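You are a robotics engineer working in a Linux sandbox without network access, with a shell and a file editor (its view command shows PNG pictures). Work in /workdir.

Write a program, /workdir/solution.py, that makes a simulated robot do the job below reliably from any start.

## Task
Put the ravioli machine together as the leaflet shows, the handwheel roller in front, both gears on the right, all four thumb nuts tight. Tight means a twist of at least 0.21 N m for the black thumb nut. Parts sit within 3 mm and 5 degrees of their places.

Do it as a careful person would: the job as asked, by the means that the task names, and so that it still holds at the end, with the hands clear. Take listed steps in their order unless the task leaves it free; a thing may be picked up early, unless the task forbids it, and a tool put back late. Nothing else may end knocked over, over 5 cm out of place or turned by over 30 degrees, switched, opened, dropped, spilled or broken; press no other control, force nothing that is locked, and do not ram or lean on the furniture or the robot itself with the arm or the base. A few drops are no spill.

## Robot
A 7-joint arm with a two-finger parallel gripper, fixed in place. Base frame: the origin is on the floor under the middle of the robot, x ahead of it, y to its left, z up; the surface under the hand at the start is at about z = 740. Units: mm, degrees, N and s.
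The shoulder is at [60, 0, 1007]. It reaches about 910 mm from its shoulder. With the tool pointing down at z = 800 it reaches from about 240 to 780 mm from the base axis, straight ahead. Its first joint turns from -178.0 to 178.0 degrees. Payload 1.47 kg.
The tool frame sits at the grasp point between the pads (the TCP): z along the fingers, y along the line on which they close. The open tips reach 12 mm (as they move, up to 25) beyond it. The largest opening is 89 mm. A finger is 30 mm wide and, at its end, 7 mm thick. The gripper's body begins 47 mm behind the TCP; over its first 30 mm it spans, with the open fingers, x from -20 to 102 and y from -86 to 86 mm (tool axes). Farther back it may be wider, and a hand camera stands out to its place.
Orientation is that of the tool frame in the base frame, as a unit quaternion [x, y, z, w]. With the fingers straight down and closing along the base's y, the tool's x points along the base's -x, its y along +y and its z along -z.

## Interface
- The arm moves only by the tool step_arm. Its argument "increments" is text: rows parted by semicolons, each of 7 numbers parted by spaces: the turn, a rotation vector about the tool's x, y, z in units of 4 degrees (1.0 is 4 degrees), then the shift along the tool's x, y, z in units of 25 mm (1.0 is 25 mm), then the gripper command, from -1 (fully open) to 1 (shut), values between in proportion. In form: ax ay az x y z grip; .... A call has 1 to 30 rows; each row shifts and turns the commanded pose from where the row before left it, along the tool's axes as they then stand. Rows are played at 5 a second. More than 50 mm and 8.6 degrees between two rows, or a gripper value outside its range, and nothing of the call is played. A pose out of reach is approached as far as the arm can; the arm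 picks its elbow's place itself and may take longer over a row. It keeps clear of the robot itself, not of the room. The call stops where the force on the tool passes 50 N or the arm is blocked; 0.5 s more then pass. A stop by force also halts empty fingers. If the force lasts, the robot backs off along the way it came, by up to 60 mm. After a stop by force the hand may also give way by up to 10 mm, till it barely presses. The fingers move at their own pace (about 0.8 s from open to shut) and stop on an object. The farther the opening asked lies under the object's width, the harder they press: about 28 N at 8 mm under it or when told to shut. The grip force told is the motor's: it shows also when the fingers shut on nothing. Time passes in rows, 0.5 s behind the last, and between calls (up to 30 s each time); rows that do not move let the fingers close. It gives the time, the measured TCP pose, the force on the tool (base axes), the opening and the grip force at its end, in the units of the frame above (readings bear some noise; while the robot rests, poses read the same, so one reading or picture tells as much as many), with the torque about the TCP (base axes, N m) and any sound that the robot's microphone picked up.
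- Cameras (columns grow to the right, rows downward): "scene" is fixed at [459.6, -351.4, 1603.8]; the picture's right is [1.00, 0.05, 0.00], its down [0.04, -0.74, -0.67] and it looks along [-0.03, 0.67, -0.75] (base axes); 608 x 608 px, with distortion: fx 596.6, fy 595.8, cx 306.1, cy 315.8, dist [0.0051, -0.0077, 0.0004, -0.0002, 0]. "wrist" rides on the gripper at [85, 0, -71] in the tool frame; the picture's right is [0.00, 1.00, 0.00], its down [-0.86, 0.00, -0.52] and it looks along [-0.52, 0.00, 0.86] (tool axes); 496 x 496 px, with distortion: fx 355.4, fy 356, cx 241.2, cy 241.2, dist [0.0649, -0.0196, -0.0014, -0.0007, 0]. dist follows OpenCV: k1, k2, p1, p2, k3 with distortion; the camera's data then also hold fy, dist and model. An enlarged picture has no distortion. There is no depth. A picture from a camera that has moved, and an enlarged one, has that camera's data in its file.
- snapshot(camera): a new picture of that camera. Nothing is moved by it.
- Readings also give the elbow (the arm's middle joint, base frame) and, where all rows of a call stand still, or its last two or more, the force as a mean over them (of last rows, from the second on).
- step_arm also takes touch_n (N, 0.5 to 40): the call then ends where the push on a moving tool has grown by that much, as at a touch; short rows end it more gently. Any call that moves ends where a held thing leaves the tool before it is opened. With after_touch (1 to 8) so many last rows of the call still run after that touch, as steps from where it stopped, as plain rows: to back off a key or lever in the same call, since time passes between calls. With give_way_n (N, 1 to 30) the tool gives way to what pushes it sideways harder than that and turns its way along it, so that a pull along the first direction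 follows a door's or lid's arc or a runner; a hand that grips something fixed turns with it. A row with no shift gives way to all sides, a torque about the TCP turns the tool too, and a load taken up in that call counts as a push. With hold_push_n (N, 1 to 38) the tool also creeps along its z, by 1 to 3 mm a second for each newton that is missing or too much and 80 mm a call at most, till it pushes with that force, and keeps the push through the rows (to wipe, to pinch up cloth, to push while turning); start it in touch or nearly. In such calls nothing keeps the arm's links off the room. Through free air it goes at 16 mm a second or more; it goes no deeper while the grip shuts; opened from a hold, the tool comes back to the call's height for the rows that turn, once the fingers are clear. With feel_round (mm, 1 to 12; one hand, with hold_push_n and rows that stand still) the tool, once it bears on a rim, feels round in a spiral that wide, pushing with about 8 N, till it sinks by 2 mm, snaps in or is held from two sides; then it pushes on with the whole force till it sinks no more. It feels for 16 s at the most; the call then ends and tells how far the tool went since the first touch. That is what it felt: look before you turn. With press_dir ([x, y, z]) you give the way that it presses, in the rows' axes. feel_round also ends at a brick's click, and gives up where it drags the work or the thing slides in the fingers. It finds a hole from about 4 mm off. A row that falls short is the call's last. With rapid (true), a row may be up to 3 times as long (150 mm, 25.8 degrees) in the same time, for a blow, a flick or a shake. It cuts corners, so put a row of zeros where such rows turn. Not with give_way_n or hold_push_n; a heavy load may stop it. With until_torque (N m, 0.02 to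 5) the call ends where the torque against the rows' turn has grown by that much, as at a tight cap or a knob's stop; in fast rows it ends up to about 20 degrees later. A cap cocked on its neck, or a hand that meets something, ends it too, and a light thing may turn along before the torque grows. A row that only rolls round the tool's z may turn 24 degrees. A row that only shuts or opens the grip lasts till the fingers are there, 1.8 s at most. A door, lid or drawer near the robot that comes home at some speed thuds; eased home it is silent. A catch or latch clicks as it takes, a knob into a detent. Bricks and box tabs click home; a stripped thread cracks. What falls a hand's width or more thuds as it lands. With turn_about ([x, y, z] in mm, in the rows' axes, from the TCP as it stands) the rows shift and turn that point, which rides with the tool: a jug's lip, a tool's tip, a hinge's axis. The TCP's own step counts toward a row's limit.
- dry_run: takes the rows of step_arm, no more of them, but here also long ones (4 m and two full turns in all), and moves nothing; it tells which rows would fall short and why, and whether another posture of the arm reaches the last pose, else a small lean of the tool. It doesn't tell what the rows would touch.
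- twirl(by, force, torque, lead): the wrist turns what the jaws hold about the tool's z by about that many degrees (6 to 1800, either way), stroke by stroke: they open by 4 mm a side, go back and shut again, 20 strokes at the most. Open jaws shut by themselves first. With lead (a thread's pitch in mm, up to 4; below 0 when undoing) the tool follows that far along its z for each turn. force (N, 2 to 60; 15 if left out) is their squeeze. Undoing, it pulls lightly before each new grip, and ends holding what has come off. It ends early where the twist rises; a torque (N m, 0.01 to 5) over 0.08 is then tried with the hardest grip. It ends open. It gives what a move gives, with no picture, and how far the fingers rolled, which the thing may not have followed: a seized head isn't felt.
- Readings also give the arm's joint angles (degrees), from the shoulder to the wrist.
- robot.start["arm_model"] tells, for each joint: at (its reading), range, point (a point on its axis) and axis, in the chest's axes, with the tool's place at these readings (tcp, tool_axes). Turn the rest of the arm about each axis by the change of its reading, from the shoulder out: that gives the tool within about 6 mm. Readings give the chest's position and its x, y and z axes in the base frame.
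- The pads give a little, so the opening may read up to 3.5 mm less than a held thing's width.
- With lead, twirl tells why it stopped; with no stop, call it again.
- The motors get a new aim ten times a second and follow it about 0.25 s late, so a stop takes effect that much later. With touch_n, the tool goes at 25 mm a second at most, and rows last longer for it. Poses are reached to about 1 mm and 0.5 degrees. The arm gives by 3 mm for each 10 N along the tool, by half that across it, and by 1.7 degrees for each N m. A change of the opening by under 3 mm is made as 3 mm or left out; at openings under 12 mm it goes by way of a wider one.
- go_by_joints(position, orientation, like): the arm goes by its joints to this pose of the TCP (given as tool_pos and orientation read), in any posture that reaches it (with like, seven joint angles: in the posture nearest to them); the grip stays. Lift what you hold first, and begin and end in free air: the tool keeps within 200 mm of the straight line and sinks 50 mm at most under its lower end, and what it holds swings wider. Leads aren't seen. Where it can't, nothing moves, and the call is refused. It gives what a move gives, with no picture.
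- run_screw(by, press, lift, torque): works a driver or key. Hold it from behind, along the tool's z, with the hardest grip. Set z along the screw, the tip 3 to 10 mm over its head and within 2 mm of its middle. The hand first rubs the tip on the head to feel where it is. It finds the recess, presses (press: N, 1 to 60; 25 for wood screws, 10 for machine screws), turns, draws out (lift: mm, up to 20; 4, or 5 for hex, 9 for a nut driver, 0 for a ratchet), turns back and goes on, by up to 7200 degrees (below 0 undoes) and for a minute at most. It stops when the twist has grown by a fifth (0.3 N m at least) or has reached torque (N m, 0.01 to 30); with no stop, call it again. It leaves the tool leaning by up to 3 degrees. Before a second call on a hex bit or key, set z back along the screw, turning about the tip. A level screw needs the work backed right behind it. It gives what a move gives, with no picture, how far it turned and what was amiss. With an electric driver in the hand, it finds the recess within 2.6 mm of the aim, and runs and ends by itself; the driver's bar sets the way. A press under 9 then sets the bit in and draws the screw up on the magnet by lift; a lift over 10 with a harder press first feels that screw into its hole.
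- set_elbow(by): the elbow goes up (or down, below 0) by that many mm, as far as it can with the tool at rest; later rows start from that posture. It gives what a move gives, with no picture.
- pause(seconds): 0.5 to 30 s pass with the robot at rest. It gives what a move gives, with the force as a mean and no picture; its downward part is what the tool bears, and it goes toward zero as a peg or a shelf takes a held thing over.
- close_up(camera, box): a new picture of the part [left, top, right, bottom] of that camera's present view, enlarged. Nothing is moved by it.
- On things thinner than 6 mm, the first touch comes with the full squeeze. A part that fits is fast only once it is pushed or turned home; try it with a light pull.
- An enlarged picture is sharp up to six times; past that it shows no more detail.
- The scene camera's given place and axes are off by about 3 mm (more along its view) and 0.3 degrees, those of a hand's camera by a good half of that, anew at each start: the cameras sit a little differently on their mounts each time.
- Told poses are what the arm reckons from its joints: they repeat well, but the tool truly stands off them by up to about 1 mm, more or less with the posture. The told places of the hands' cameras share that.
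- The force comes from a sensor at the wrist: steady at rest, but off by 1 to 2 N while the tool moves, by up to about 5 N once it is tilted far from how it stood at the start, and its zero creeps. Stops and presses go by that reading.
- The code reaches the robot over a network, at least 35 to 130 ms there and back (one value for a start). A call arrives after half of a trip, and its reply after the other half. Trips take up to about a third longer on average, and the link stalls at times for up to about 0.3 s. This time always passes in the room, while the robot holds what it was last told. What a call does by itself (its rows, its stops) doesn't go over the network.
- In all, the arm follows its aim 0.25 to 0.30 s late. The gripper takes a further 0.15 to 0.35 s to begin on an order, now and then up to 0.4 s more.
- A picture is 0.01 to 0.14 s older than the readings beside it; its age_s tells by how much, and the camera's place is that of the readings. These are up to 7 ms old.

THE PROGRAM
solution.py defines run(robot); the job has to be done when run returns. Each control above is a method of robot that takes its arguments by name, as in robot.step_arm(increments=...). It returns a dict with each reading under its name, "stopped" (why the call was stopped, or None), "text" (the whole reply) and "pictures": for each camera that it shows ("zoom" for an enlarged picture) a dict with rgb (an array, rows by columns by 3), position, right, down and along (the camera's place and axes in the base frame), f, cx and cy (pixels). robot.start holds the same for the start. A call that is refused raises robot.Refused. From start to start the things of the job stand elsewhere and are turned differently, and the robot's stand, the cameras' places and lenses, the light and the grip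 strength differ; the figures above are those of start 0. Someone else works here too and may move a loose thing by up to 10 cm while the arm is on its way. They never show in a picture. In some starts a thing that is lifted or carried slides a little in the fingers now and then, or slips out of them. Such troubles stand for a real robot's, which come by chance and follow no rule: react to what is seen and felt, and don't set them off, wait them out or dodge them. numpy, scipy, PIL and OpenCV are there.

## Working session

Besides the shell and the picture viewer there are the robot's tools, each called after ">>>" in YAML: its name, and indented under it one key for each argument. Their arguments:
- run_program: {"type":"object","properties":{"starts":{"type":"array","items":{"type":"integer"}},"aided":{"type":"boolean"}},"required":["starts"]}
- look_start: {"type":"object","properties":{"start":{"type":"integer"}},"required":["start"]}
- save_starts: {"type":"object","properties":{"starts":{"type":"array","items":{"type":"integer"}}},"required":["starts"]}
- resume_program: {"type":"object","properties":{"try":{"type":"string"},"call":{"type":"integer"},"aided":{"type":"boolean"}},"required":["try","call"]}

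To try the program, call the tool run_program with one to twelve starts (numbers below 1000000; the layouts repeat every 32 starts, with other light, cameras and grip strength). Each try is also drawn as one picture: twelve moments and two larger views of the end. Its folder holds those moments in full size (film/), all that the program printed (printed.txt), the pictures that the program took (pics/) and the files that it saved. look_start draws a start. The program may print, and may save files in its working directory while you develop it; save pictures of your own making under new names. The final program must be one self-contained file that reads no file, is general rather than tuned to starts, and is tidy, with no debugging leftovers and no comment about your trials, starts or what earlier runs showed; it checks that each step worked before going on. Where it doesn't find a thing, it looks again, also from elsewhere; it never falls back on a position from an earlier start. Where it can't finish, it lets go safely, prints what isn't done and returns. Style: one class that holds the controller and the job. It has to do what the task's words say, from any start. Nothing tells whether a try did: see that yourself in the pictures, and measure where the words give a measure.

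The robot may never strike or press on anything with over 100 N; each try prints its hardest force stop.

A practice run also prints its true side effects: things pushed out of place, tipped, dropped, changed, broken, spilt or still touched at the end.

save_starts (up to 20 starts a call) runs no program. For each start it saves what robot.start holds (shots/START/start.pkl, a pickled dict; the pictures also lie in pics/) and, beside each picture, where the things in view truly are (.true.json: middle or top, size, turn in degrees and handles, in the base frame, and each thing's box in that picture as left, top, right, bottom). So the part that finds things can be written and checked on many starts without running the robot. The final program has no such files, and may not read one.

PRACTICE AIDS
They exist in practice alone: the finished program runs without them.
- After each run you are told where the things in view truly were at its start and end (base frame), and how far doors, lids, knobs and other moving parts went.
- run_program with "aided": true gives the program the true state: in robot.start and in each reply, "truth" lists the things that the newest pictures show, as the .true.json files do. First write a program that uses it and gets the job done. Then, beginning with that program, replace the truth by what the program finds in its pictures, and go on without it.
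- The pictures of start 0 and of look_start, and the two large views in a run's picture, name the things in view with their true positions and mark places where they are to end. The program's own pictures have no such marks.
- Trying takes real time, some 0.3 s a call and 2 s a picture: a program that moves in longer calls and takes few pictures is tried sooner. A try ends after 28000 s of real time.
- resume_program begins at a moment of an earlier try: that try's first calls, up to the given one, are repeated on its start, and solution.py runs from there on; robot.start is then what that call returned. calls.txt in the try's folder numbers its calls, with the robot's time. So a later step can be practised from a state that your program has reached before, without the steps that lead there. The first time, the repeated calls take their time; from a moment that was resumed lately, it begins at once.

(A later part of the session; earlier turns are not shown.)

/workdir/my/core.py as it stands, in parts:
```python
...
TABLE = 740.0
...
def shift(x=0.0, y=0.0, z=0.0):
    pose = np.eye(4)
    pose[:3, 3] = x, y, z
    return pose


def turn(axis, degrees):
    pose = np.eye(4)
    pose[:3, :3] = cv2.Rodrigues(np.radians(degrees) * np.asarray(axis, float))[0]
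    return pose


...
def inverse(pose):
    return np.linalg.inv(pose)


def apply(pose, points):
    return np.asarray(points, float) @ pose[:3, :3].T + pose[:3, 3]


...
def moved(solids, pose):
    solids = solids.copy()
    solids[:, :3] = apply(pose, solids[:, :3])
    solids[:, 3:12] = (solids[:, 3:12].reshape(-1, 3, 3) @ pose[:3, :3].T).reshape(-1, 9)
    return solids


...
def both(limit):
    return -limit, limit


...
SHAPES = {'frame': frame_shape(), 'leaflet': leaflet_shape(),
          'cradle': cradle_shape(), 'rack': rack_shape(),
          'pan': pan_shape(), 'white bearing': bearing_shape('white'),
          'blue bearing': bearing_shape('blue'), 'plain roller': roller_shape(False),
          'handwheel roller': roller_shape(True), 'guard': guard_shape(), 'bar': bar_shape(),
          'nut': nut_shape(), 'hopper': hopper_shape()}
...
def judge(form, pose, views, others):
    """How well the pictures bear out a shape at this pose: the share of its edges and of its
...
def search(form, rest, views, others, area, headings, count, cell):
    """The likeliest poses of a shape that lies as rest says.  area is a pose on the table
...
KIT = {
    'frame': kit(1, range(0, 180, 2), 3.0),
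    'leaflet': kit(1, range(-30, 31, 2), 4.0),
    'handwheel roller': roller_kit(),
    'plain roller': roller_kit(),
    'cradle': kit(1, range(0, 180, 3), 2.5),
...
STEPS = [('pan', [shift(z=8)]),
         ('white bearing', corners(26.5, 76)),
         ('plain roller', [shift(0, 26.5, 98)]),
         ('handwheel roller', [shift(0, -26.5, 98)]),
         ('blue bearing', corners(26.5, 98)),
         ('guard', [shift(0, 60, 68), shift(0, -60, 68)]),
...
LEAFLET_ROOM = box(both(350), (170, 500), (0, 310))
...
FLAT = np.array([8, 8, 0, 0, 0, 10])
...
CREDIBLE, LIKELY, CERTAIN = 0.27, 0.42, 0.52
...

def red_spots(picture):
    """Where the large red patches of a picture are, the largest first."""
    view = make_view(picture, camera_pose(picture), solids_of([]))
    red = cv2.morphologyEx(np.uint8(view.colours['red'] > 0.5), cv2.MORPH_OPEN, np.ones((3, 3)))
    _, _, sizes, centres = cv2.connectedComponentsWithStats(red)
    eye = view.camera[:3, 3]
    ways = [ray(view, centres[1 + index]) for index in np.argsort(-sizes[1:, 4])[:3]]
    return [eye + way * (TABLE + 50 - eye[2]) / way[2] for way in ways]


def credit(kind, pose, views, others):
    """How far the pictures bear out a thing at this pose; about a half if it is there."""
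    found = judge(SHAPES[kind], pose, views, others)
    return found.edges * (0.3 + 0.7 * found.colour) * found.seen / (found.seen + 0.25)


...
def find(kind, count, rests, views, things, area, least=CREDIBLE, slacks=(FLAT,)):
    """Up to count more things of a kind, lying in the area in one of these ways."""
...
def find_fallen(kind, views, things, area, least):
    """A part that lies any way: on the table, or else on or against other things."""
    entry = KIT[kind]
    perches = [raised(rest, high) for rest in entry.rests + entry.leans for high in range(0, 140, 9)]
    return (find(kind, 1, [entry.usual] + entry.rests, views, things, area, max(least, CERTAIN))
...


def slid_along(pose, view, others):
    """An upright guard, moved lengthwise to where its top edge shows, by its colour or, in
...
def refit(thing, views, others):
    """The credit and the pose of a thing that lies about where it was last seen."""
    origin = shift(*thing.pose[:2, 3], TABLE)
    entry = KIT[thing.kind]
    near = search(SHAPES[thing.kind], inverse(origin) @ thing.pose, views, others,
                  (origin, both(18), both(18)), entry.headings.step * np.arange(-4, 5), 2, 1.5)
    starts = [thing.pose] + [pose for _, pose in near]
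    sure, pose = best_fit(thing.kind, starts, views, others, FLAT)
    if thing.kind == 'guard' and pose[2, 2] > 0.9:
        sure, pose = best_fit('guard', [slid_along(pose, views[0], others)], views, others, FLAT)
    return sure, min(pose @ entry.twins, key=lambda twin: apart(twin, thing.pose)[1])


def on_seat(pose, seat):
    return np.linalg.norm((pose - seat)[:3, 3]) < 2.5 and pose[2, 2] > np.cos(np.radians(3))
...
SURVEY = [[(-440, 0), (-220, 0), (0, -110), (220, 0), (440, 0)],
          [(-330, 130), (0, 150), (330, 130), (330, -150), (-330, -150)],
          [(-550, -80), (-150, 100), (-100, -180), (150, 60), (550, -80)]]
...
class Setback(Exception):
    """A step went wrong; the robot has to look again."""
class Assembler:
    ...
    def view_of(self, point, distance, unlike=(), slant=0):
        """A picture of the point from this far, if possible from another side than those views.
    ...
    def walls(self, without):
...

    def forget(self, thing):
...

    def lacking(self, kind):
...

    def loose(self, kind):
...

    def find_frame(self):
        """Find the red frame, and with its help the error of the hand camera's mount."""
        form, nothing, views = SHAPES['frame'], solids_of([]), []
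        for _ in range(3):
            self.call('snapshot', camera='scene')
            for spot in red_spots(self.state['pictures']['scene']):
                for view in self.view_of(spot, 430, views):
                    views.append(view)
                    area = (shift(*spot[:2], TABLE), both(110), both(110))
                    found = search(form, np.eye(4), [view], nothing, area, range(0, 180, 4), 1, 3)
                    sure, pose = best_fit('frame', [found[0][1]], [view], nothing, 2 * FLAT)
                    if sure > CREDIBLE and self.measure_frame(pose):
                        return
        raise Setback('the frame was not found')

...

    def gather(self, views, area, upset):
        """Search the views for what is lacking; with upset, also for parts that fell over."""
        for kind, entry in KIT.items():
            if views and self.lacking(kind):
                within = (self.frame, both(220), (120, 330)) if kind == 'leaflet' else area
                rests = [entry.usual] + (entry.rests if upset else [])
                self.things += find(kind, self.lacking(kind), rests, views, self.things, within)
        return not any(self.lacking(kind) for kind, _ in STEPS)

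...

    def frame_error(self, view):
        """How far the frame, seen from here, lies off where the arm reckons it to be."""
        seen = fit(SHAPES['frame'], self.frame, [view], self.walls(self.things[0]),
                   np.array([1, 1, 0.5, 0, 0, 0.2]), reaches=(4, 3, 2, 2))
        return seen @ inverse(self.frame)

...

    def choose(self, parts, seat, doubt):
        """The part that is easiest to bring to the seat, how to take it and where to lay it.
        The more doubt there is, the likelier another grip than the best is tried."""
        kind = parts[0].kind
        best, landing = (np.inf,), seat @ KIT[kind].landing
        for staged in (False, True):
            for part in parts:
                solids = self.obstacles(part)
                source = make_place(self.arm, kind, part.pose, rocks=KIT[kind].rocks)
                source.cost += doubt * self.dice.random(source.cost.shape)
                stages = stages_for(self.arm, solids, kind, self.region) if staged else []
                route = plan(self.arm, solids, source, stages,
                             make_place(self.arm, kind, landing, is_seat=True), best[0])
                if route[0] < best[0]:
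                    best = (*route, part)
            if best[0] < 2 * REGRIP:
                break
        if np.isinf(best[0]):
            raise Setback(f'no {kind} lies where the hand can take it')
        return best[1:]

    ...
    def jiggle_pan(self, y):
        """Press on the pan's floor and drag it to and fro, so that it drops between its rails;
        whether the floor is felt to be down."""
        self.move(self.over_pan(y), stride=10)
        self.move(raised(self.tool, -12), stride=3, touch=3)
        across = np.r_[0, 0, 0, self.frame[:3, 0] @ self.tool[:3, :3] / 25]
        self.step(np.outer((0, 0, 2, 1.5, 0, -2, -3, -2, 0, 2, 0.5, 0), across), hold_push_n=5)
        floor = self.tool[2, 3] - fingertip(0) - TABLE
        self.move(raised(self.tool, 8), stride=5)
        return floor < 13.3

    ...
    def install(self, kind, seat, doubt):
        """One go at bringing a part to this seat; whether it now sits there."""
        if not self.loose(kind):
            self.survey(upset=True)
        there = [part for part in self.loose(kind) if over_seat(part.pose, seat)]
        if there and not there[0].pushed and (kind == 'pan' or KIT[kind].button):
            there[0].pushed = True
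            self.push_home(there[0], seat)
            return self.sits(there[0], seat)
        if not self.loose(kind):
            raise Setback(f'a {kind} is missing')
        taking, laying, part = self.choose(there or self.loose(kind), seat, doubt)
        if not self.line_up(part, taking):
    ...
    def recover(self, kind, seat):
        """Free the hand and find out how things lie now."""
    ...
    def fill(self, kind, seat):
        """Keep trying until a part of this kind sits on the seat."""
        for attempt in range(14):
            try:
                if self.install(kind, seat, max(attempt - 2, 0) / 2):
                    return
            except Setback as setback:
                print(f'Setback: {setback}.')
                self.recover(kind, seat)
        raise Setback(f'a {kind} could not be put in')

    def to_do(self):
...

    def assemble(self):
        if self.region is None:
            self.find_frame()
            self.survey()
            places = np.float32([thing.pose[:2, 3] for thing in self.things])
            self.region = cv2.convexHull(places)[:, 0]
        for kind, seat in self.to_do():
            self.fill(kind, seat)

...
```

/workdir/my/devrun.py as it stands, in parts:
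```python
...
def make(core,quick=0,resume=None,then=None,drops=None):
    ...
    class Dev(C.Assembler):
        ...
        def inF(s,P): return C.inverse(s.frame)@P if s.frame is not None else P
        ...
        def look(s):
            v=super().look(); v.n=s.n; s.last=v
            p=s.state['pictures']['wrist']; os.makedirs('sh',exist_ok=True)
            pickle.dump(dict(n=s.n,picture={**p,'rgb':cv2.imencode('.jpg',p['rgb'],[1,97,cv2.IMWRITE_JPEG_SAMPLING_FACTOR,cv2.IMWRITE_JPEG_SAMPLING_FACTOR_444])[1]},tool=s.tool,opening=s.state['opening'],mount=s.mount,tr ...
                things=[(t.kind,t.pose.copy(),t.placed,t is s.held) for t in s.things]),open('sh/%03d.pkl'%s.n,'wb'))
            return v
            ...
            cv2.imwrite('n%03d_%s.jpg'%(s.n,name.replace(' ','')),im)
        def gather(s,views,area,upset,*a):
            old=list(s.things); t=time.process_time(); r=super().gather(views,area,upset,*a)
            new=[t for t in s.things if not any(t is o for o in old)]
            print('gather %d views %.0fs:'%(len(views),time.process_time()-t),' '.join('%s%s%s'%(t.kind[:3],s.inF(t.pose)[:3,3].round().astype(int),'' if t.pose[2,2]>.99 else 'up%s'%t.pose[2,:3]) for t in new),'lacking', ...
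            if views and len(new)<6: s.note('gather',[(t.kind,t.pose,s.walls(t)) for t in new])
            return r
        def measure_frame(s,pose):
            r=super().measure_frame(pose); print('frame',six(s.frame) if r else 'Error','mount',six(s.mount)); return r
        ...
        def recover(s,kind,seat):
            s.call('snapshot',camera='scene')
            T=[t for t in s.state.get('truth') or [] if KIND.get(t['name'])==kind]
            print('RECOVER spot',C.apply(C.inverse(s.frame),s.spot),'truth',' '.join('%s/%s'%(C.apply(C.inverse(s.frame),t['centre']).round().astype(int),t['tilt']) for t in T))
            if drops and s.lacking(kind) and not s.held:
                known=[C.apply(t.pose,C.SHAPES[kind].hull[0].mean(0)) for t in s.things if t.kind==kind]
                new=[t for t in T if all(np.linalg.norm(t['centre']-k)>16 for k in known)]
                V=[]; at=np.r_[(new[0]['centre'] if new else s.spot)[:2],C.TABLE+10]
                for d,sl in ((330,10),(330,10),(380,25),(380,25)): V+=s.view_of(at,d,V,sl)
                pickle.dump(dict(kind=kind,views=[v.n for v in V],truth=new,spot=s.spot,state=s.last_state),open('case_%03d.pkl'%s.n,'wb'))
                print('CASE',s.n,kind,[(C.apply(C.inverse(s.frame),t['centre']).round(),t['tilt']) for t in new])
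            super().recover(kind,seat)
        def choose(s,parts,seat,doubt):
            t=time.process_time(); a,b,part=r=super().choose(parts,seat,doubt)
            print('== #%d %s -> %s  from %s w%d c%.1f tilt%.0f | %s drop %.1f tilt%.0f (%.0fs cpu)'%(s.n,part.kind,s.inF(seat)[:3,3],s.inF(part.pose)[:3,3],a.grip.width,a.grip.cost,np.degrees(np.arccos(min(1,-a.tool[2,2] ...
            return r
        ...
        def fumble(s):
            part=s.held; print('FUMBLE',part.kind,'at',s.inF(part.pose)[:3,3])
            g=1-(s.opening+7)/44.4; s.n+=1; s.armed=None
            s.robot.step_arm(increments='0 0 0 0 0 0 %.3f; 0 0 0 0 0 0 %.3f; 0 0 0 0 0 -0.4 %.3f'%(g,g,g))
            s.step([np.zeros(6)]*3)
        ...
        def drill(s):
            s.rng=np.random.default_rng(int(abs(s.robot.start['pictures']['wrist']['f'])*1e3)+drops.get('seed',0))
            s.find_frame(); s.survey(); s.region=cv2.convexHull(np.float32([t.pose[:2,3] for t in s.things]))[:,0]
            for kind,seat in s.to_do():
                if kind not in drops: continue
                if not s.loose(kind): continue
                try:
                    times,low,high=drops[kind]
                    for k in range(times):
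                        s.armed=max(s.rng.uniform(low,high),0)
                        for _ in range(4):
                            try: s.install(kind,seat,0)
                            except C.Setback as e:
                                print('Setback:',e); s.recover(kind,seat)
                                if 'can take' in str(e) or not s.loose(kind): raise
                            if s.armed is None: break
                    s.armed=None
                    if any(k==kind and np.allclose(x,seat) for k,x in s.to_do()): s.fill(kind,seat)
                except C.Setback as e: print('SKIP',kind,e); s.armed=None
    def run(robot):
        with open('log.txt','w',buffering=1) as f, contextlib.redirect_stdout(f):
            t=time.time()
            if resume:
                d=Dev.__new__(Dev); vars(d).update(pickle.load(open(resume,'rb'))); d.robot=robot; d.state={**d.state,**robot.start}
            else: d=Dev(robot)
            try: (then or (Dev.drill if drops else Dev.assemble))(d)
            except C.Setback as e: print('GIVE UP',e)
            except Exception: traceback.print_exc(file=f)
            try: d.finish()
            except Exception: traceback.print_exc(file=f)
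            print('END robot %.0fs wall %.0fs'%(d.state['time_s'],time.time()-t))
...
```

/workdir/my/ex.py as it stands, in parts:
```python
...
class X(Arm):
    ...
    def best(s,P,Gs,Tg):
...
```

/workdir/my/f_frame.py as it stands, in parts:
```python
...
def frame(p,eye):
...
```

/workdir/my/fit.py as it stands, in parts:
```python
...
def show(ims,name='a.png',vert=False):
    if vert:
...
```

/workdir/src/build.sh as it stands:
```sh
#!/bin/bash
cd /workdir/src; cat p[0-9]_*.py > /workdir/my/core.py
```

View /tmp/m.png

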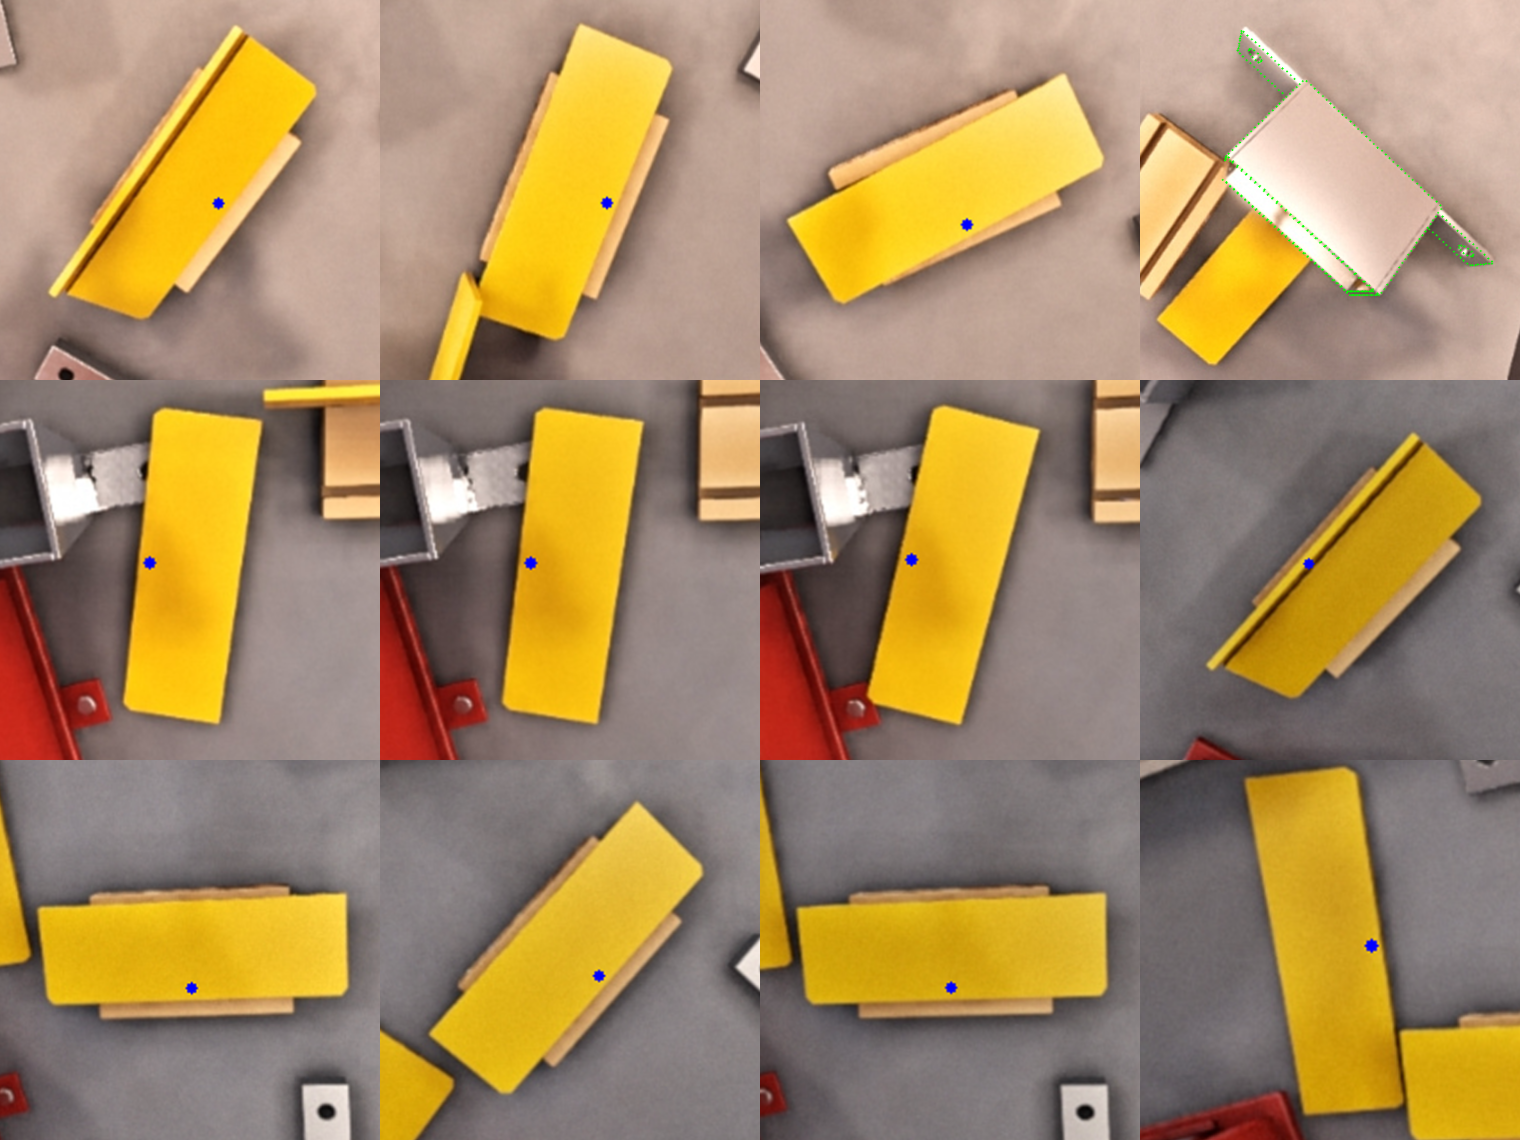

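```bash
cd /workdir/src; cat > /workdir/my/ed.py <<'E'
def sub(f,a,b):
    s=open(f).read(); assert s.count(a)==1,(f,a,s.count(a)); open(f,'w').write(s.replace(a,b))
def between(f,a,b,new):
    s=open(f).read(); i=s.index(a); j=s.index(b,i); open(f,'w').write(s[:i]+new+s[j:])
E
PYTHONPATH=/workdir/my python - <<'E'
from ed import *
sub('p7_find.py','[:40]:','[:80]:')
sub('p7_find.py','''[slid_along(pose, views[0], others)], views, others, FLAT)
''','''[slid_along(pose, views[0], others)], views, others, FLAT)
    elif thing.kind == 'guard':
        flips = [pose, pose @ shift(z=50) @ turn(X, 180)]
        pose = max(flips, key=lambda flip: credit('guard', flip, views, others))
''')
between('p8_job.py','    def gather(','    def frame_error','''    def gather(self, views, area, fallen=None):
        """Search the views for what is lacking; whether all parts are then known.
        fallen: search for parts in any pose, and ask this much credit of them."""
        for kind, entry in KIT.items():
            count = self.lacking(kind) if views else 0
            if fallen and entry.grips:
                for _ in range(count):
                    self.things += find_fallen(kind, views, self.things, area, fallen)
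            elif count:
                within = (self.frame, both(220), (120, 330)) if kind == 'leaflet' else area
                self.things += find(kind, count, [entry.usual], views, self.things, within)
        return not any(self.lacking(kind) for kind, _ in STEPS)

    def sweeps(self):
        """Pictures of the whole table, more of them each time, and the area that they show."""
        views = []
        for spots in SURVEY:
            for x, y in spots:
                views += self.view_of(apply(self.frame, (x, y, 0)), 430)
            yield views, (self.frame, both(680), (-270, 280))

    def survey(self):
        """Look the table over until all parts are known."""
        for views, area in self.sweeps():
            if self.gather(views, area):
                break
        self.unseen = moved(LEAFLET_ROOM, self.frame)[:self.lacking('leaflet')]
        self.region = cv2.convexHull(np.float32([thing.pose[:2, 3] for thing in self.things]))[:, 0]

    def recheck(self, thing, views):
        """See whether a thing still lies as it did, has tipped over or is gone."""
        others = self.walls(thing)
        if judge(SHAPES[thing.kind], thing.pose, views, others).seen < 0.6:
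            return
        sure, thing.pose = refit(thing, views, others)
        self.forget(thing)
        tipped = sure < CERTAIN and KIT[thing.kind].grips and find_fallen(
            thing.kind, views, self.things, around(thing.pose[:3, 3], 50), max(1.2 * sure, LIKELY))
        if tipped or sure > CREDIBLE:
            self.things += tipped or [thing]

    def review(self, spot, least=LIKELY):
        """Look again at the things around this spot, and for what has gone from there."""
        spot, views = np.r_[spot[:2], TABLE + 10], []
        for reach, distance, slant, enough in ((130, 330, 10, CERTAIN), (220, 380, 25, least)):
            for _ in range(2):
                views += self.view_of(spot, distance, views, slant)
            for thing in list(self.things):
                if not thing.placed and np.linalg.norm(thing.pose[:3, 3] - spot) < 160:
                    self.recheck(thing, views)
            if self.gather(views, around(spot, reach), enough):
                return

    def leads(self, kind):
        """Spots where a lost part may be: in the machine, or where something looks like it."""
        yield self.frame[:3, 3]
        rests = [KIT[kind].usual] + KIT[kind].rests
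        for views, area in self.sweeps():
            for thing in find(kind, 2, rests, views, self.things, area, 0.7 * CREDIBLE):
                yield thing.pose[:3, 3]

    def seek(self, kind):
        """Follow all leads to a lost part; in the end, make do with a poor sight of it."""
        spots = [self.spot]
        for spot in self.leads(kind):
            if all(np.linalg.norm((spot - other)[:2]) > 80 for other in spots):
                spots.append(spot)
                self.review(spot)
                if self.loose(kind):
                    return
        for spot in spots:
            self.review(spot, CREDIBLE)
            if self.loose(kind):
                return
        raise Setback(f'a {kind} is missing')

''')
sub('p7_find.py','''def red_spots''','''def around(spot, reach):
    return shift(*spot[:2], TABLE), both(reach), both(reach)


def red_spots''')
sub('p8_job.py','''                    area = (shift(*spot[:2], TABLE), both(110), both(110))
''','''                    area = around(spot, 110)
''')
between('p7_find.py','''    origin = shift(*thing.pose[:2, 3], TABLE)''','''    starts = [thing.pose]''','''    entry, area = KIT[thing.kind], around(thing.pose[:3, 3], 18)
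    near = search(SHAPES[thing.kind], inverse(area[0]) @ thing.pose, views, others, area,
                  entry.headings.step * np.arange(-4, 5), 2, 1.5)
''')
sub('p8_job.py','''        if not self.loose(kind):
            self.survey(upset=True)
''','')
sub('p8_job.py','''        if not self.loose(kind):
            raise Setback(f'a {kind} is missing')
        taking''','''        taking''')
sub('p8_job.py','''        for attempt in range(14):
            try:''','''        for attempt in range(14):
            if not self.loose(kind):
                self.seek(kind)
            try:''')
sub('p8_job.py','''        if np.isinf(best[0]):
''','''        if np.isinf(best[0]):
            self.spot = self.dice.choice(parts).pose[:3, 3]
''')
sub('p8_job.py','''        if self.region is None:
            self.find_frame()
            self.survey()
            places = np.float32([thing.pose[:2, 3] for thing in self.things])
            self.region = cv2.convexHull(places)[:, 0]
''','''        self.find_frame()
        self.survey()
''')
sub('p8_job.py','0, 2, 0.5, 0), across)','0, 2, 1.5, 0), across)')
f='/workdir/my/devrun.py'
sub(f,'''def gather(s,views,area,upset,*a):''','''def gather(s,views,area,*a):''')
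sub(f,'''super().gather(views,area,upset,*a)''','''super().gather(views,area,*a)''')
sub(f,''''%s%s%s'%(t.kind[:3],s.inF(t.pose)[:3,3].round().astype(int),\'\' if t.pose[2,2]>.99 else 'up%s'%t.pose[2,:3]) for t in new)''',''''%s%s%s%s'%(t.kind[:3],s.inF(t.pose)[:3,3].round().astype(int),\'\' if t.pose[2,2]>.99 else 'up%s'%t.pose[2,:3],'c%.0f'%(100*C.credit(t.kind,t.pose,views,s.walls(t))) if a else \'\') for t in new)''')
sub(f,'''s.survey(); s.region=cv2.convexHull(np.float32([t.pose[:2,3] for t in s.things]))[:,0]''','''s.survey()''')
sub(f,'''        def measure_frame(s,pose):''','''        def recheck(s,thing,views):
            old=list(s.things); super().recheck(thing,views)
            if not any(t is thing for t in s.things):
                print('gather recheck:','-'+thing.kind[:3],*['->%s%s'%(s.inF(t.pose)[:3,3].round().astype(int),t.pose[2,:3]) for t in s.things if not any(t is o for o in old)])
        def go_on(s):
            for kind,seat in s.to_do(): s.fill(kind,seat)
        def measure_frame(s,pose):''')
sub(f,'''(Dev.drill if drops else Dev.assemble)''','''(Dev.go_on if resume else Dev.drill if drops else Dev.assemble)''')
between(f,'''                V=[]; at=''','''        def choose''','''                print('CASE',s.n,kind,[(C.apply(C.inverse(s.frame),t['centre']).round(),t['tilt']) for t in new])
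                s.seen=[]; n=s.n; spot=s.spot; super().recover(kind,seat)
                pickle.dump(dict(kind=kind,views=s.seen[-4:],truth=new,spot=spot,state=s.last_state),open('case_%03d.pkl'%n,'wb'))
            else: super().recover(kind,seat)
''')
sub(f,'''v.n=s.n; s.last=v''','''v.n=s.n; s.last=v; s.seen=getattr(s,'seen',[])+[s.n]''')
between(f,'''                if not s.loose(kind): continue''','''                    s.armed=None
                    if any''','''                try:
                    times,low,high=drops[kind]
                    for k in range(int(times+s.rng.random())):
                        s.armed=max(s.rng.uniform(low,high),0)
                        for _ in range(4):
                            if not s.loose(kind): s.seek(kind)
                            try: s.install(kind,seat,0)
                            except C.Setback as e:
                                print('Setback:',e); s.recover(kind,seat)
                            if s.armed is None: break
''')
E
sh build.sh; cd ../my; export OMP_NUM_THREADS=1; timeout 500 python mock1.py 3 | tail -3; tail -3 /tmp/mock/3/log.txt
cat > /workdir/solution.py <<'E'
import sys; sys.path.insert(0,'/workdir/my')
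import core, devrun
run = devrun.make(core, quick=4, drops={'pan':(0,0,0),'white bearing':(0.7,-0.3,1),'plain roller':(1,-1,0.2),'handwheel roller':(1,-1,0.2),'blue bearing':(0.5,-0.3,0.8),'guard':(0.6,-1,0.2),'bar':(0.3,-0.3,0.6),'nut':(0.7,-0.3,0.8),'hopper':(0.5,-0.3,0.6),'seed':1})
E
```

```text
   #171 250s go_by [ 10.3 -34.7 424.8] F[0 0 0] w88.0 ['']
Not done: white bearing, plain roller, handwheel roller, blue bearing, blue bearing, blue bearing, blue bearing, guard, guard, bar, bar, nut, nut, nut, nut, hopper.
END robot 250s wall 17s
```

```bash
grep -v '^   #' /tmp/mock/3/log.txt | tail -22 | cut -c1-200; cat /workdir/my/mock1.py
```

```text
SEEN1 white bearing off [ 0.0  0.0 -0.0] [ 0.0 -0.0  0.0] credit 0.50 
== #88 white bearing -> [-85.0 -26.5  76.0]  from [-231.6  -18.2    0.0] w25 c0.0 tilt0 | seat drop 0.0 tilt0 (2s cpu)
line_up moved [-0.0 -0.0  0.0] [ 0.0 -0.0 -0.0] credit 0.50 
in hand moved [-0.0 -0.0 -0.0] [ 0.0  0.0 -0.0] credit 0.50 
frame error [-0.0 -0.0 -0.0] [0.0 0.0 0.0]
frame error [-0.0 -0.0 -0.0] [0.0 0.0 0.0]
SEEN1 white bearing off [-0.0  0.0 -0.0] [ 0.0 -0.0  0.0] credit 0.50 
== #102 white bearing -> [85.0 26.5 76.0]  from [-448.5  103.0    0.0] w25 c1.7 tilt30 | seat drop 0.0 tilt30 (1s cpu)
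line_up moved [0.0 0.0 0.0] [  0.0   0.0 180.0] credit 0.50 
in hand moved [ 0.0 -0.0 -0.0] [ 0.0  0.0 -0.0] credit 0.50 
frame error [-0.0 -0.0 -0.0] [0.0 0.0 0.0]
frame error [-0.0 -0.0 -0.0] [0.0 0.0 0.0]
SEEN1 white bearing off [0.0 0.0 0.0] [ 0.0 -0.0  0.0] credit 0.50 
gather 2 views 0s:  lacking ['white bearing']
gather 4 views 0s:  lacking ['white bearing']
gather 2 views 0s:  lacking ['white bearing']
gather 4 views 0s:  lacking ['white bearing']
gather 2 views 0s:  lacking ['white bearing']
gather 4 views 0s:  lacking ['white bearing']
GIVE UP a white bearing is missing
Not done: white bearing, plain roller, handwheel roller, blue bearing, blue bearing, blue bearing, blue bearing, guard, guard, bar, bar, nut, nut, nut, nut, hopper.
END robot 250s wall 17s
import os,sys; sys.path.insert(0,'/workdir/my')
import core, devrun, t10
from core import *
import pickle
n=int(sys.argv[1]); os.makedirs(f'/tmp/mock/{n}',exist_ok=True); os.chdir(f'/tmp/mock/{n}')
start=pickle.load(open(f'/workdir/shots/{n}/start.pkl','rb')); T,F=t10.layout(n); T[0].placed=True
arm=make_arm(start); cam=inverse(tool_pose(start))@camera_pose(start['pictures']['wrist'])
class R:
    class Refused(Exception): pass
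    def __init__(s): s.start=start; s.P=tool_pose(start); s.q=start['joint angles']; s.w=88; s.t=0; s.want=0
    def rep(s,**k):
        return {'tool_pos':s.P[:3,3].tolist(),'orientation':Rotation.from_matrix(s.P[:3,:3]).as_quat().tolist(),'joint angles':list(s.q),'time_s':s.t,'stopped':None,'text':'','opening':s.w,'wrist_force':[0,0,0],**k}
    def go_by_joints(s,position,orientation,like):
        s.P=tool_pose({'tool_pos':position,'orientation':orientation}); s.t+=1.2+np.abs(np.array(like)-s.q).max()/55; s.q=like; return s.rep()
    def step_arm(s,increments,touch_n=None,**k):
        rows=[np.array(r.split(),float) for r in increments.split(';')]; assert len(rows)<=30
        for r in rows:
            assert np.linalg.norm(r[3:6])<=2 and np.linalg.norm(r[:3])*4<=8.6 and abs(r[6])<=1
            s.P=s.P@shift(*r[3:6]*25)@turn(r[:3]*4,1); s.t+=max(0.2,np.linalg.norm(r[3:6]) if touch_n else 0)
        s.w=max(44.4*(1-r[6]),s.want); s.t+=0.5
        q=postures(arm,s.P[None])[0]; assert not np.isnan(q).any(); s.q=q
        return s.rep()
    def snapshot(s,camera):
        c=s.P@cam; p=dict(start['pictures']['wrist'],position=c[:3,3],right=c[:3,0],down=c[:3,1],along=c[:3,2])
        return s.rep(pictures={'wrist':p,'scene':start['pictures']['scene']})
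    def twirl(s,**k): s.w=43; return s.rep(text='rose to the torque',**{'fingers rolled':1})
core.best_fit=lambda kind,starts,*a,**k:(0.5,starts[0])
core.refit=lambda thing,*a:(0.5,thing.pose); core.credit=lambda *a:0.5
core.fit=lambda form,pose,*a,**k:pose
core.calibrate=lambda p,v:(F,np.eye(4))
core.search=lambda *a:[(1,F)]
core.find=lambda kind,count,*a:[t for t in T if t.kind==kind and not any(t is o for o in a[2])]
run=devrun.make(core); r=R(); take=run.Dev.take; fa=run.Dev.let_go
def tk(s,part,hold): r.want=hold.grip.width; take(s,part,hold)
for t in T: t.pushed=False
def lg(s,*a): fa(s,*a); r.want=0
run.Dev.take=tk; run.Dev.let_go=lg; run.Dev.note=lambda *a:None
run(r)
```

>>> run_program:
  starts: [41,43,96,103]
  aided: true

```text
start 41: the program ran to its end; ended at 2869 s after 828 calls; force stops 1, the hardest at 72 N; side effects: none; picture: runs/032_start41/film.png
truly, at the start (base frame, mm): white lower bearing middle [19.0, 556.0, 751.0], turned 26.0 degrees; blue upper bearing middle [119.0, 583.0, 751.0], turned -38.0 degrees; white lower bearing middle [265.0, 430.0, 751.0], turned 50.0 degrees; blue upper bearing middle [123.0, 371.0, 751.0], turned -153.0 degrees; white lower bearing middle [315.0, 296.0, 751.0], turned -37.0 degrees; blue upper bearing middle [480.0, 513.0, 751.0], turned -172.0 degrees; white lower bearing middle [145.0, 521.0, 751.0], turned -154.0 degrees; blue upper bearing middle [177.0, 460.0, 751.0], turned -173.0 degrees; handwheel roller middle [201.0, 604.0, 776.0], turned -45.0 degrees; plain roller middle [267.0, 650.0, 776.0], turned -45.0 degrees; catch pan middle [751.0, -8.0, 750.0], turned 29.0 degrees; yellow finger guard middle [573.0, 199.0, 771.0], turned -49.0 degrees; clamp bar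 middle [524.0, 132.0, 754.0], turned 43.0 degrees; yellow finger guard middle [603.0, 225.0, 771.0], turned -49.0 degrees; clamp bar middle [576.0, 371.0, 754.0], turned 15.0 degrees; filling hopper middle [728.0, 248.0, 772.0], turned -50.0 degrees
truly, at the end (base frame, mm): white lower bearing middle [383.0, 432.0, 827.0], turned -45.0 degrees; blue upper bearing middle [504.0, 312.0, 849.0], turned -45.0 degrees; white lower bearing middle [481.0, 378.0, 764.0], turned 48.0 degrees; blue upper bearing middle [345.0, 395.0, 849.0], turned 135.0 degrees; white lower bearing middle [504.0, 312.0, 827.0], turned -45.0 degrees; blue upper bearing middle [466.0, 274.0, 841.0], turned 135.0 degrees; white lower bearing middle [345.0, 395.0, 827.0], turned 135.0 degrees; blue upper bearing middle [382.0, 433.0, 849.0], turned 135.0 degrees; handwheel roller middle [403.0, 340.0, 831.0], turned -44.0 degrees; plain roller middle [450.0, 366.0, 838.0], turned -45.0 degrees; catch pan middle [424.0, 355.0, 758.0], turned 135.0 degrees; yellow finger guard middle [466.0, 397.0, 833.0], turned -45.0 degrees; clamp bar middle [365.0, 414.0, 874.0], turned 135.0 degrees; yellow finger guard middle [382.0, 311.0, 833.0], turned -45.0 degrees; clamp bar middle [485.0, 294.0, 874.0], turned -45.0 degrees; filling hopper middle [425.0, 355.0, 905.0], turned -45.0 degrees

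start 43: the program did not end by itself; ended at 11324 s after 2468 calls; force stops 0; side effects: none; picture: runs/032_start43/film.png
truly, at the start (base frame, mm): white lower bearing middle [494.0, 467.0, 751.0], turned 100.0 degrees; blue upper bearing middle [728.0, 165.0, 751.0], turned -161.0 degrees; white lower bearing middle [444.0, 328.0, 751.0], turned 42.0 degrees; blue upper bearing middle [489.0, 84.0, 751.0], turned 14.0 degrees; white lower bearing middle [405.0, 517.0, 751.0], turned -1.0 degrees; blue upper bearing middle [434.0, 400.0, 751.0], turned 112.0 degrees; white lower bearing middle [413.0, 258.0, 751.0], turned 114.0 degrees; blue upper bearing middle [436.0, 139.0, 751.0], turned -90.0 degrees; handwheel roller middle [555.0, 298.0, 776.0], turned -99.0 degrees; plain roller middle [631.0, 271.0, 776.0], turned -99.0 degrees; catch pan middle [466.0, -470.0, 750.0], turned 9.0 degrees; yellow finger guard middle [696.0, -281.0, 771.0], turned -86.0 degrees; clamp bar middle [444.0, -160.0, 754.0], turned -86.0 degrees; yellow finger guard middle [736.0, -278.0, 771.0], turned -86.0 degrees; clamp bar middle [566.0, -256.0, 754.0], turned -77.0 degrees; filling hopper middle [684.0, -136.0, 772.0], turned 13.0 degrees
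truly, at the end (base frame, mm): blue upper bearing middle [574.0, 85.0, 849.0], turned -90.0 degrees; blue upper bearing middle [627.0, -85.0, 849.0], turned 90.0 degrees; white lower bearing middle [627.0, 85.0, 827.0], turned -90.0 degrees; blue upper bearing middle [574.0, -85.0, 860.0], turned 90.0 degrees; blue upper bearing middle [626.0, 85.0, 849.0], turned -90.0 degrees; handwheel roller middle [572.0, 8.0, 841.0], turned -91.0 degrees; plain roller middle [627.0, -8.0, 838.0], turned -90.0 degrees; catch pan middle [600.0, 1.0, 758.0], turned 90.0 degrees; yellow finger guard middle [660.0, 1.0, 833.0], turned -90.0 degrees; clamp bar middle [601.0, -85.0, 882.0], turned -90.0 degrees; yellow finger guard middle [540.0, -1.0, 833.0], turned 90.0 degrees; clamp bar middle [601.0, 85.0, 874.0], turned -90.0 degrees; filling hopper middle [656.0, -129.0, 891.0], turned -105.0 degrees; black thumb nut middle [660.0, 85.0, 889.0], turned -90.0 degrees; black thumb nut middle [660.0, -85.0, 889.0], turned -171.0 degrees; black thumb nut middle [485.0, -369.0, 753.0], turned 71.0 degrees

start 96: the program ran to its end; ended at 3365 s after 964 calls; force stops 0; side effects: none; picture: runs/032_start96/film.png
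truly, at the start (base frame, mm): white lower bearing middle [93.0, 587.0, 751.0], turned -107.0 degrees; blue upper bearing middle [166.0, 387.0, 751.0], turned -83.0 degrees; white lower bearing middle [305.0, 518.0, 751.0], turned 175.0 degrees; blue upper bearing middle [6.0, 636.0, 751.0], turned -54.0 degrees; white lower bearing middle [15.0, 748.0, 751.0], turned 5.0 degrees; blue upper bearing middle [213.0, 555.0, 751.0], turned 25.0 degrees; white lower bearing middle [61.0, 515.0, 751.0], turned 107.0 degrees; blue upper bearing middle [319.0, 765.0, 751.0], turned -55.0 degrees; handwheel roller middle [201.0, 660.0, 776.0], turned -44.0 degrees; plain roller middle [267.0, 708.0, 776.0], turned -44.0 degrees; catch pan middle [602.0, 72.0, 750.0], turned -54.0 degrees; yellow finger guard middle [665.0, 202.0, 771.0], turned -52.0 degrees; clamp bar middle [429.0, 281.0, 754.0], turned 58.0 degrees; yellow finger guard middle [696.0, 227.0, 771.0], turned -52.0 degrees; clamp bar middle [531.0, 180.0, 754.0], turned -54.0 degrees; filling hopper middle [626.0, 422.0, 772.0], turned 133.0 degrees
truly, at the end (base frame, mm):

start 103: the program ran to its end; ended at 3408 s after 1090 calls; force stops 0; side effects: none; picture: runs/032_start103/film.png
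truly, at the start (base frame, mm): white lower bearing middle [9.0, 659.0, 751.0], turned -70.0 degrees; blue upper bearing middle [233.0, 484.0, 751.0], turned 131.0 degrees; white lower bearing middle [443.0, 585.0, 751.0], turned -116.0 degrees; blue upper bearing middle [188.0, 655.0, 751.0], turned 137.0 degrees; white lower bearing middle [253.0, 421.0, 751.0], turned -18.0 degrees; blue upper bearing middle [288.0, 460.0, 751.0], turned 25.0 degrees; white lower bearing middle [128.0, 569.0, 751.0], turned 138.0 degrees; blue upper bearing middle [114.0, 637.0, 751.0], turned 81.0 degrees; handwheel roller middle [279.0, 684.0, 776.0], turned -45.0 degrees; plain roller middle [345.0, 731.0, 776.0], turned -45.0 degrees; catch pan middle [723.0, 23.0, 750.0], turned -50.0 degrees; yellow finger guard middle [695.0, 205.0, 771.0], turned -48.0 degrees; clamp bar middle [379.0, 228.0, 754.0], turned 41.0 degrees; yellow finger guard middle [725.0, 231.0, 771.0], turned -48.0 degrees; clamp bar middle [579.0, 171.0, 754.0], turned -26.0 degrees; filling hopper middle [634.0, 345.0, 772.0], turned 47.0 degrees
truly, at the end (base frame, mm): white lower bearing middle [416.0, 466.0, 827.0], turned -45.0 degrees; blue upper bearing middle [453.0, 503.0, 849.0], turned 135.0 degrees; white lower bearing middle [574.0, 383.0, 827.0], turned -45.0 degrees; blue upper bearing middle [416.0, 466.0, 849.0], turned 135.0 degrees; blue upper bearing middle [573.0, 383.0, 854.0], turned -45.0 degrees; white lower bearing middle [453.0, 503.0, 827.0], turned 135.0 degrees; blue upper bearing middle [536.0, 346.0, 849.0], turned 135.0 degrees; handwheel roller middle [471.0, 411.0, 838.0], turned -45.0 degrees; plain roller middle [519.0, 438.0, 841.0], turned -45.0 degrees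; catch pan middle [495.0, 425.0, 758.0], turned -45.0 degrees; yellow finger guard middle [537.0, 467.0, 833.0], turned -45.0 degrees; clamp bar middle [554.0, 364.0, 878.0], turned 135.0 degrees; yellow finger guard middle [452.0, 382.0, 833.0], turned 135.0 degrees; clamp bar middle [434.0, 484.0, 874.0], turned -45.0 degrees; filling hopper middle [493.0, 422.0, 907.0], turned -45.0 degrees; black thumb nut middle [477.0, 527.0, 889.0], turned -90.0 degrees
```

```bash
cd /workdir/my; for s in 41 96 103; do echo "=== $s"; ./dr 032 $s | cut -c1-330; done; echo === 43; ./dr 032 43 0 900 | cut -c1-330
```

```text
=== 41

#56 DROP white bearing at [-429 -141 45] => [[-435.0, -154.0, 11], 0] whi[-434 -153 0]c62 !s missed white bearing -whi whi[-111 -113 0]c66 
#97 DROP white bearing at [-315 -78 44] => [[-316.0, -79.0, 11], 0] whi[-315 -78 0]c65 
#128 DROP white bearing at [-89 -11 170] => [[22.0, 57.0, 24], 90] whi[-251 489 149]up[-1 0 0]c51 !where hand can take it #180 SKIP white 
#206 DROP plain roller at [-328 99 176] => [[-320.0, 99.0, 36], 42] pla[-327 99 36]c57 
#240 DROP handwheel roller at [-328 19 175] => [[-328.0, 18.0, 36], 9] han[-321 19 36]c50 !ler does not sit right => [[-7.0, -25.0, 91], 17] han[1 -24 91]c35 !er is not where it was !ler does not sit right => [[-6.0, -25.0, 91], 141] han[2 -24 91]c35 !er is not where it was #547 SKIP handw 
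#597 DROP blue bearing at [-43 135 76] => [[-43.0, 135.0, 11], 0] blu[-42 136 0]c66 
#628 DROP guard at [215 -5 42] => [[215.0, -4.0, 31], 0] -gua ->[216 -5 6][0 0 1] gua[217 35 5]c78 
#712 DROP nut at [-151 -152 40] => [[-152.0, -153.0, 9], 0] nut[-151 -152 0]c74 
#743 DROP nut at [76 -144 84] => [[166.0, -185.0, 13], 90] nut[158 -181 13]up[0.4 0.9 0]c48 stage
=== 96

#59 DROP white bearing at [-321 -192 44] => [[-319.0, -184.0, 11], 0] whi[-318 -183 0]c63 
#86 DROP white bearing at [-349 -118 45] => [[-352.0, -126.0, 11], 0] whi[-352 -125 0]c65 
#115 DROP white bearing at [-316 48 140] => [[-303.0, -146.0, 12], 90] whi[-292 -151 12]up[-1 0 0]c45 stage 
#148 DROP white bearing at [-290 -150 49] => [[-247.0, -130.0, 12], 90] whi[-250 -140 13]up[-1 0 0]c65 stage whi[-322 -167 13]up[-1 0 0]c60 
#210 DROP plain roller at [-319 88 76] => [[-312.0, 89.0, 36], 45] pla[-319 89 36]c53 
#243 DROP handwheel roller at [-317 8 70] => [[-326.0, 8.0, 36], 99] han[-318 9 36]c48 
#284 DROP blue bearing at [-221 -39 87] => [[-251.0, -96.0, 11], 0] blu[-251 -96 0]c72 
#312 DROP blue bearing at [-445 -144 36] => [[-450.0, -147.0, 11], 0] blu[-450 -147 0]c61 
#354 DROP blue bearing at [-315 166 100] => [[-233.0, 201.0, 11], 180] blu[-232 201 22]up[0 0 -1]c62 stage blu[-319 -180 13]up[-1 0 0]c69 
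#416 DROP guard at [328 12 45] => [[327.0, 12.0, 32], 1] gua[328 12 0]c68 
#449 DROP guard at [332 51 36] => [[332.0, 51.0, 32], 0] gua[332 52 6]c73 => [[106.0, -98.0, 14], 0] bar[107 -98 0]c79 
#523 DROP nut at [-219 -115 45] => [] nut[-225 -177 19]up[0 0 -1]c64 
#552 DROP nut at [-7 -173 70] nut[-48 -222 19]up[0 0 -1]c64 stage 
#580 DROP nut at [-223 -177 88] => [[-324.0, -187.0, 13], 90] nut[-314 -185 13]up[0.4 0.9 0]c53 stage => [[-132.0, 202.0, 13], 36] nut[-131 197 0]c70 
#664 DROP nut at [-181 -245 53] => [] nut[-265 -163 13]up[0.4 0.9 0]c49 stage 
#718 DROP hopper at [79 102 185] => [] hop[547 -518 66]up[0.1 1 0.1]c42 !er is not where it was -hop hop[842 -508 34]up[-0.1 0.9 0.5]c40 !fingers missed hopper -hop ->[899 -531 61][0 1 0] !where hand can take it -hop ->[898 -524 87][0 1 0.2] #945 SKIP hoppe
=== 103

#58 DROP white bearing at [-168 -173 45] => [[-169.0, -174.0, 11], 0] whi[-169 -174 22]up[0 0 -1]c61 
#86 DROP white bearing at [-508 -177 45] => [[-512.0, -179.0, 11], 0] whi[-512 -178 0]c59 => [[-156.0, 74.0, 11], 0] whi[-156 75 1]c47 
#135 DROP white bearing at [-69 87 188] => [[-144.0, 144.0, 17], 90] whi[-146 156 17]up[0 1 0]c45 stage whi[354 -138 19]up[0 1 0]c54 whi[-317 -194 17]up[0 1 0]c55 !ng is not where it was stage => [[-173.0, -174.0, 11], 0] whi[-173 -172 0]c52 
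#326 DROP plain roller at [-330 110 106] => [[-322.0, 111.0, 36], 45] pla[-329 111 36]c52 !ler does not sit right 
#372 DROP handwheel roller at [-329 32 175] => [[-328.0, 98.0, 44], 52] han[-322 110 37]up[0 0.2 1]c47 => [[-330.0, 118.0, 36], 98] han[-322 119 37]c45 !ing does not sit right !ot get at blue bearing stage !ething at blue bearing !rs missed blue bearing #541 SKIP blue  
#551 DROP blue bearing at [-347 -71 115] => [[-351.0, -39.0, 11], 0] blu[-351 -39 0]c66 
#582 DROP guard at [297 -14 43] => [[297.0, -14.0, 31], 0] gua[298 -14 6]c67 => [[239.0, -119.0, 14], 0] bar[240 -119 0]c68 
#673 DROP nut at [-209 -51 39] => [[-209.0, -53.0, 9], 0] nut[-209 -53 0]c72 
#704 DROP nut at [-71 -138 147] => [] nut[-82 -150 19]up[0 0 -1]c64 stage nut[-261 -451 17]up[0.4 0.9 -0.1]c45 !y there; nothing moved -nut nut[-260 -418 35]up[0.4 0.9 0]c46 stage !y there; nothing moved -nut nut[-328 -329 133]up[0.4 0.9 -0.1]c53 stage !y there; nothing moved -nut ->[-394 -287 36][0.4 0.9 -0.1] -nut nut[-519 -33
=== 43

#57 DROP white bearing at [-261 -186 44] => [[-262.0, -188.0, 11], 0] whi[-262 -187 22]up[0 0 -1]c56 
#85 DROP white bearing at [-468 -104 70] => [[-387.0, -93.0, 12], 90] whi[-398 -92 23]up[-1 -0.2 0.3]c53 stage !ng is not where it was -whi ->[-399 -93 13][-1 0 0] 
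#123 DROP white bearing at [-130 42 196] => [[-142.0, 20.0, 11], 0] stage !ng is not where it was => [] whi[-317 -164 13]up[-1 0 0]c64 stage whi[-142 20 0]c42 
#273 DROP white bearing at [-142 21 37] => [[-151.0, 63.0, 11], 0] -blu ->[-84 -112 -2][0 0 1] whi[-151 64 0]c53 stage => [[389.0, -128.0, 11], 0] whi[390 -129 19]up[0 0 -1]c54 whi[371 -19 22]up[0 0 -1]c59 stage whi[408 -130 17]up[0 1 0]c53 
#384 DROP plain roller at [-279 33 77] => [[-272.0, 31.0, 36], 9] pla[-280 34 35]c51 
#418 DROP handwheel roller at [-292 -47 71] => [[-300.0, -49.0, 36], 20] han[-293 -50 35]up[0 0.1 1]c46 !ler does not sit right => [[-8.0, -31.0, 101], 43] han[0 -29 100]c40 han[-1 -30 101]c39 han[-1 -30 100]c40 han[-1 -30 100]c44 han[-1 -30 101]c42 han[-1 -30 100]c42 han[-1 -30 101]c40
```

```bash
cd /workdir/runs; for s in 41 43 96 103; do echo "== $s"; grep END 032_start$s/log.txt; grep '^gather [0-9]' 032_start$s/log.txt | awk '{t=$4; sub(/s:/,"",t); s+=t; n++; if(t+0>m)m=t+0} END{print n" gathers",s"s max",m}'; grep -c . 032_start$s/calls.txt; ls 032_start$s/sh | wc -l; done; grep -n -B6 -A3 -i 'force on\|passed 50\|stop by force\|the force' 032_start41/log.txt | cut -c1-220 | head -30; tail -12 032_start43/log.txt | cut -c1-200; df -h /workdir | tail -1
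```

```text
== 41
END robot 2869s wall 4655s
60 gathers 895s max 91
827
219
== 43
205 gathers 14260s max 176
2460
854
== 96
END robot 3365s wall 6122s
62 gathers 1698s max 91
948
251
== 103
END robot 3408s wall 6488s
54 gathers 1710s max 146
964
234
469-   #433 1800s go_by [  33.9 -117.1  228.7] F[ 0.9  0.6 -0.6] w62.1 
470-   #434 1805s step_t [  32.8 -116.6  133.7] F[ 0.9  0.8 -0.8] w62.1 
471-line_up moved [ 0.0 -0.0 -0.0] [ 7.5  0.0 -0.0] credit 0.30 TRUE-ours [-2.1 -0.4 -0.4] tilt 17
472-Setback: the handwheel roller is not where it was.
473-RECOVER spot [  1.2 -24.7  90.9] truth [ -7 -25  91]/17
474-   #437 1808s step_ [  31.7 -116.6  134.8] F[ 0.8  0.7 -0.5] w62.1 
475:   #438 1810s go_by [ 57.6 -48.1  94.0] F[-2.7  0.3  0.5] w62.4 ['stopped: the force on the tool passed its limit at 72 N (the readings are from after the stop); the commanded pose is now the measured one']
476-   #439 1812s step_ [ 58.9 -49.3 243.6] F[ 0.7  0.7 -0.5] w62.1 
477-   #440 1815s go_by [ 26.0 -26.7 236.7] F[ 0.7  0.3 -0.5] w62.1 
478-   #441 1816s step_ [ 25.7 -26.7 236.9] F[ 0.7  0.5 -0.5] w88.0 
   #2442 11199s go_by [   0.5 -146.6  325.0] F[-1.6  1.7 -3.4] w88.1 
   #2444 11201s go_by [202.3 -31.6 324.8] F[-2.2  1.8 -3.6] w88.1 
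   #2446 11203s go_by [422.4 -31.9 325.2] F[-2.3  1.6 -3.0] w88.1 
   #2448 11214s go_by [ -11.7 -212.8  233.3] F[-0.5  1.8 -2.1] w88.1 
   #2450 11215s go_by [ -86.2 -283.5  229.8] F[-1.2  1.9 -1.7] w88.1 
gather 2 views 48s:  lacking ['hopper', 'blue bearing']
   #2452 11251s go_by [  35.2 -244.1  275.7] F[-1.7  1.7 -1.8] w88.1 
   #2454 11253s go_by [-169.2 -161.2  243.7] F[-2.4  1.9 -1.7] w88.1 
gather 4 views 155s:  lacking ['hopper', 'blue bearing']
   #2456 11284s go_by [-451.7 -225.4  237.4] F[-1.2  1.7 -2.4] w88.1 
   #2458 11288s go_by [-427.2 -248.7  236.3] F[-0.7  2.1 -1.0] w88.1 
gather 2 views 55s:  lacking ['hopper', 'blue bearing']
/dev/vda        252G  4.2G   77G   6% /
```

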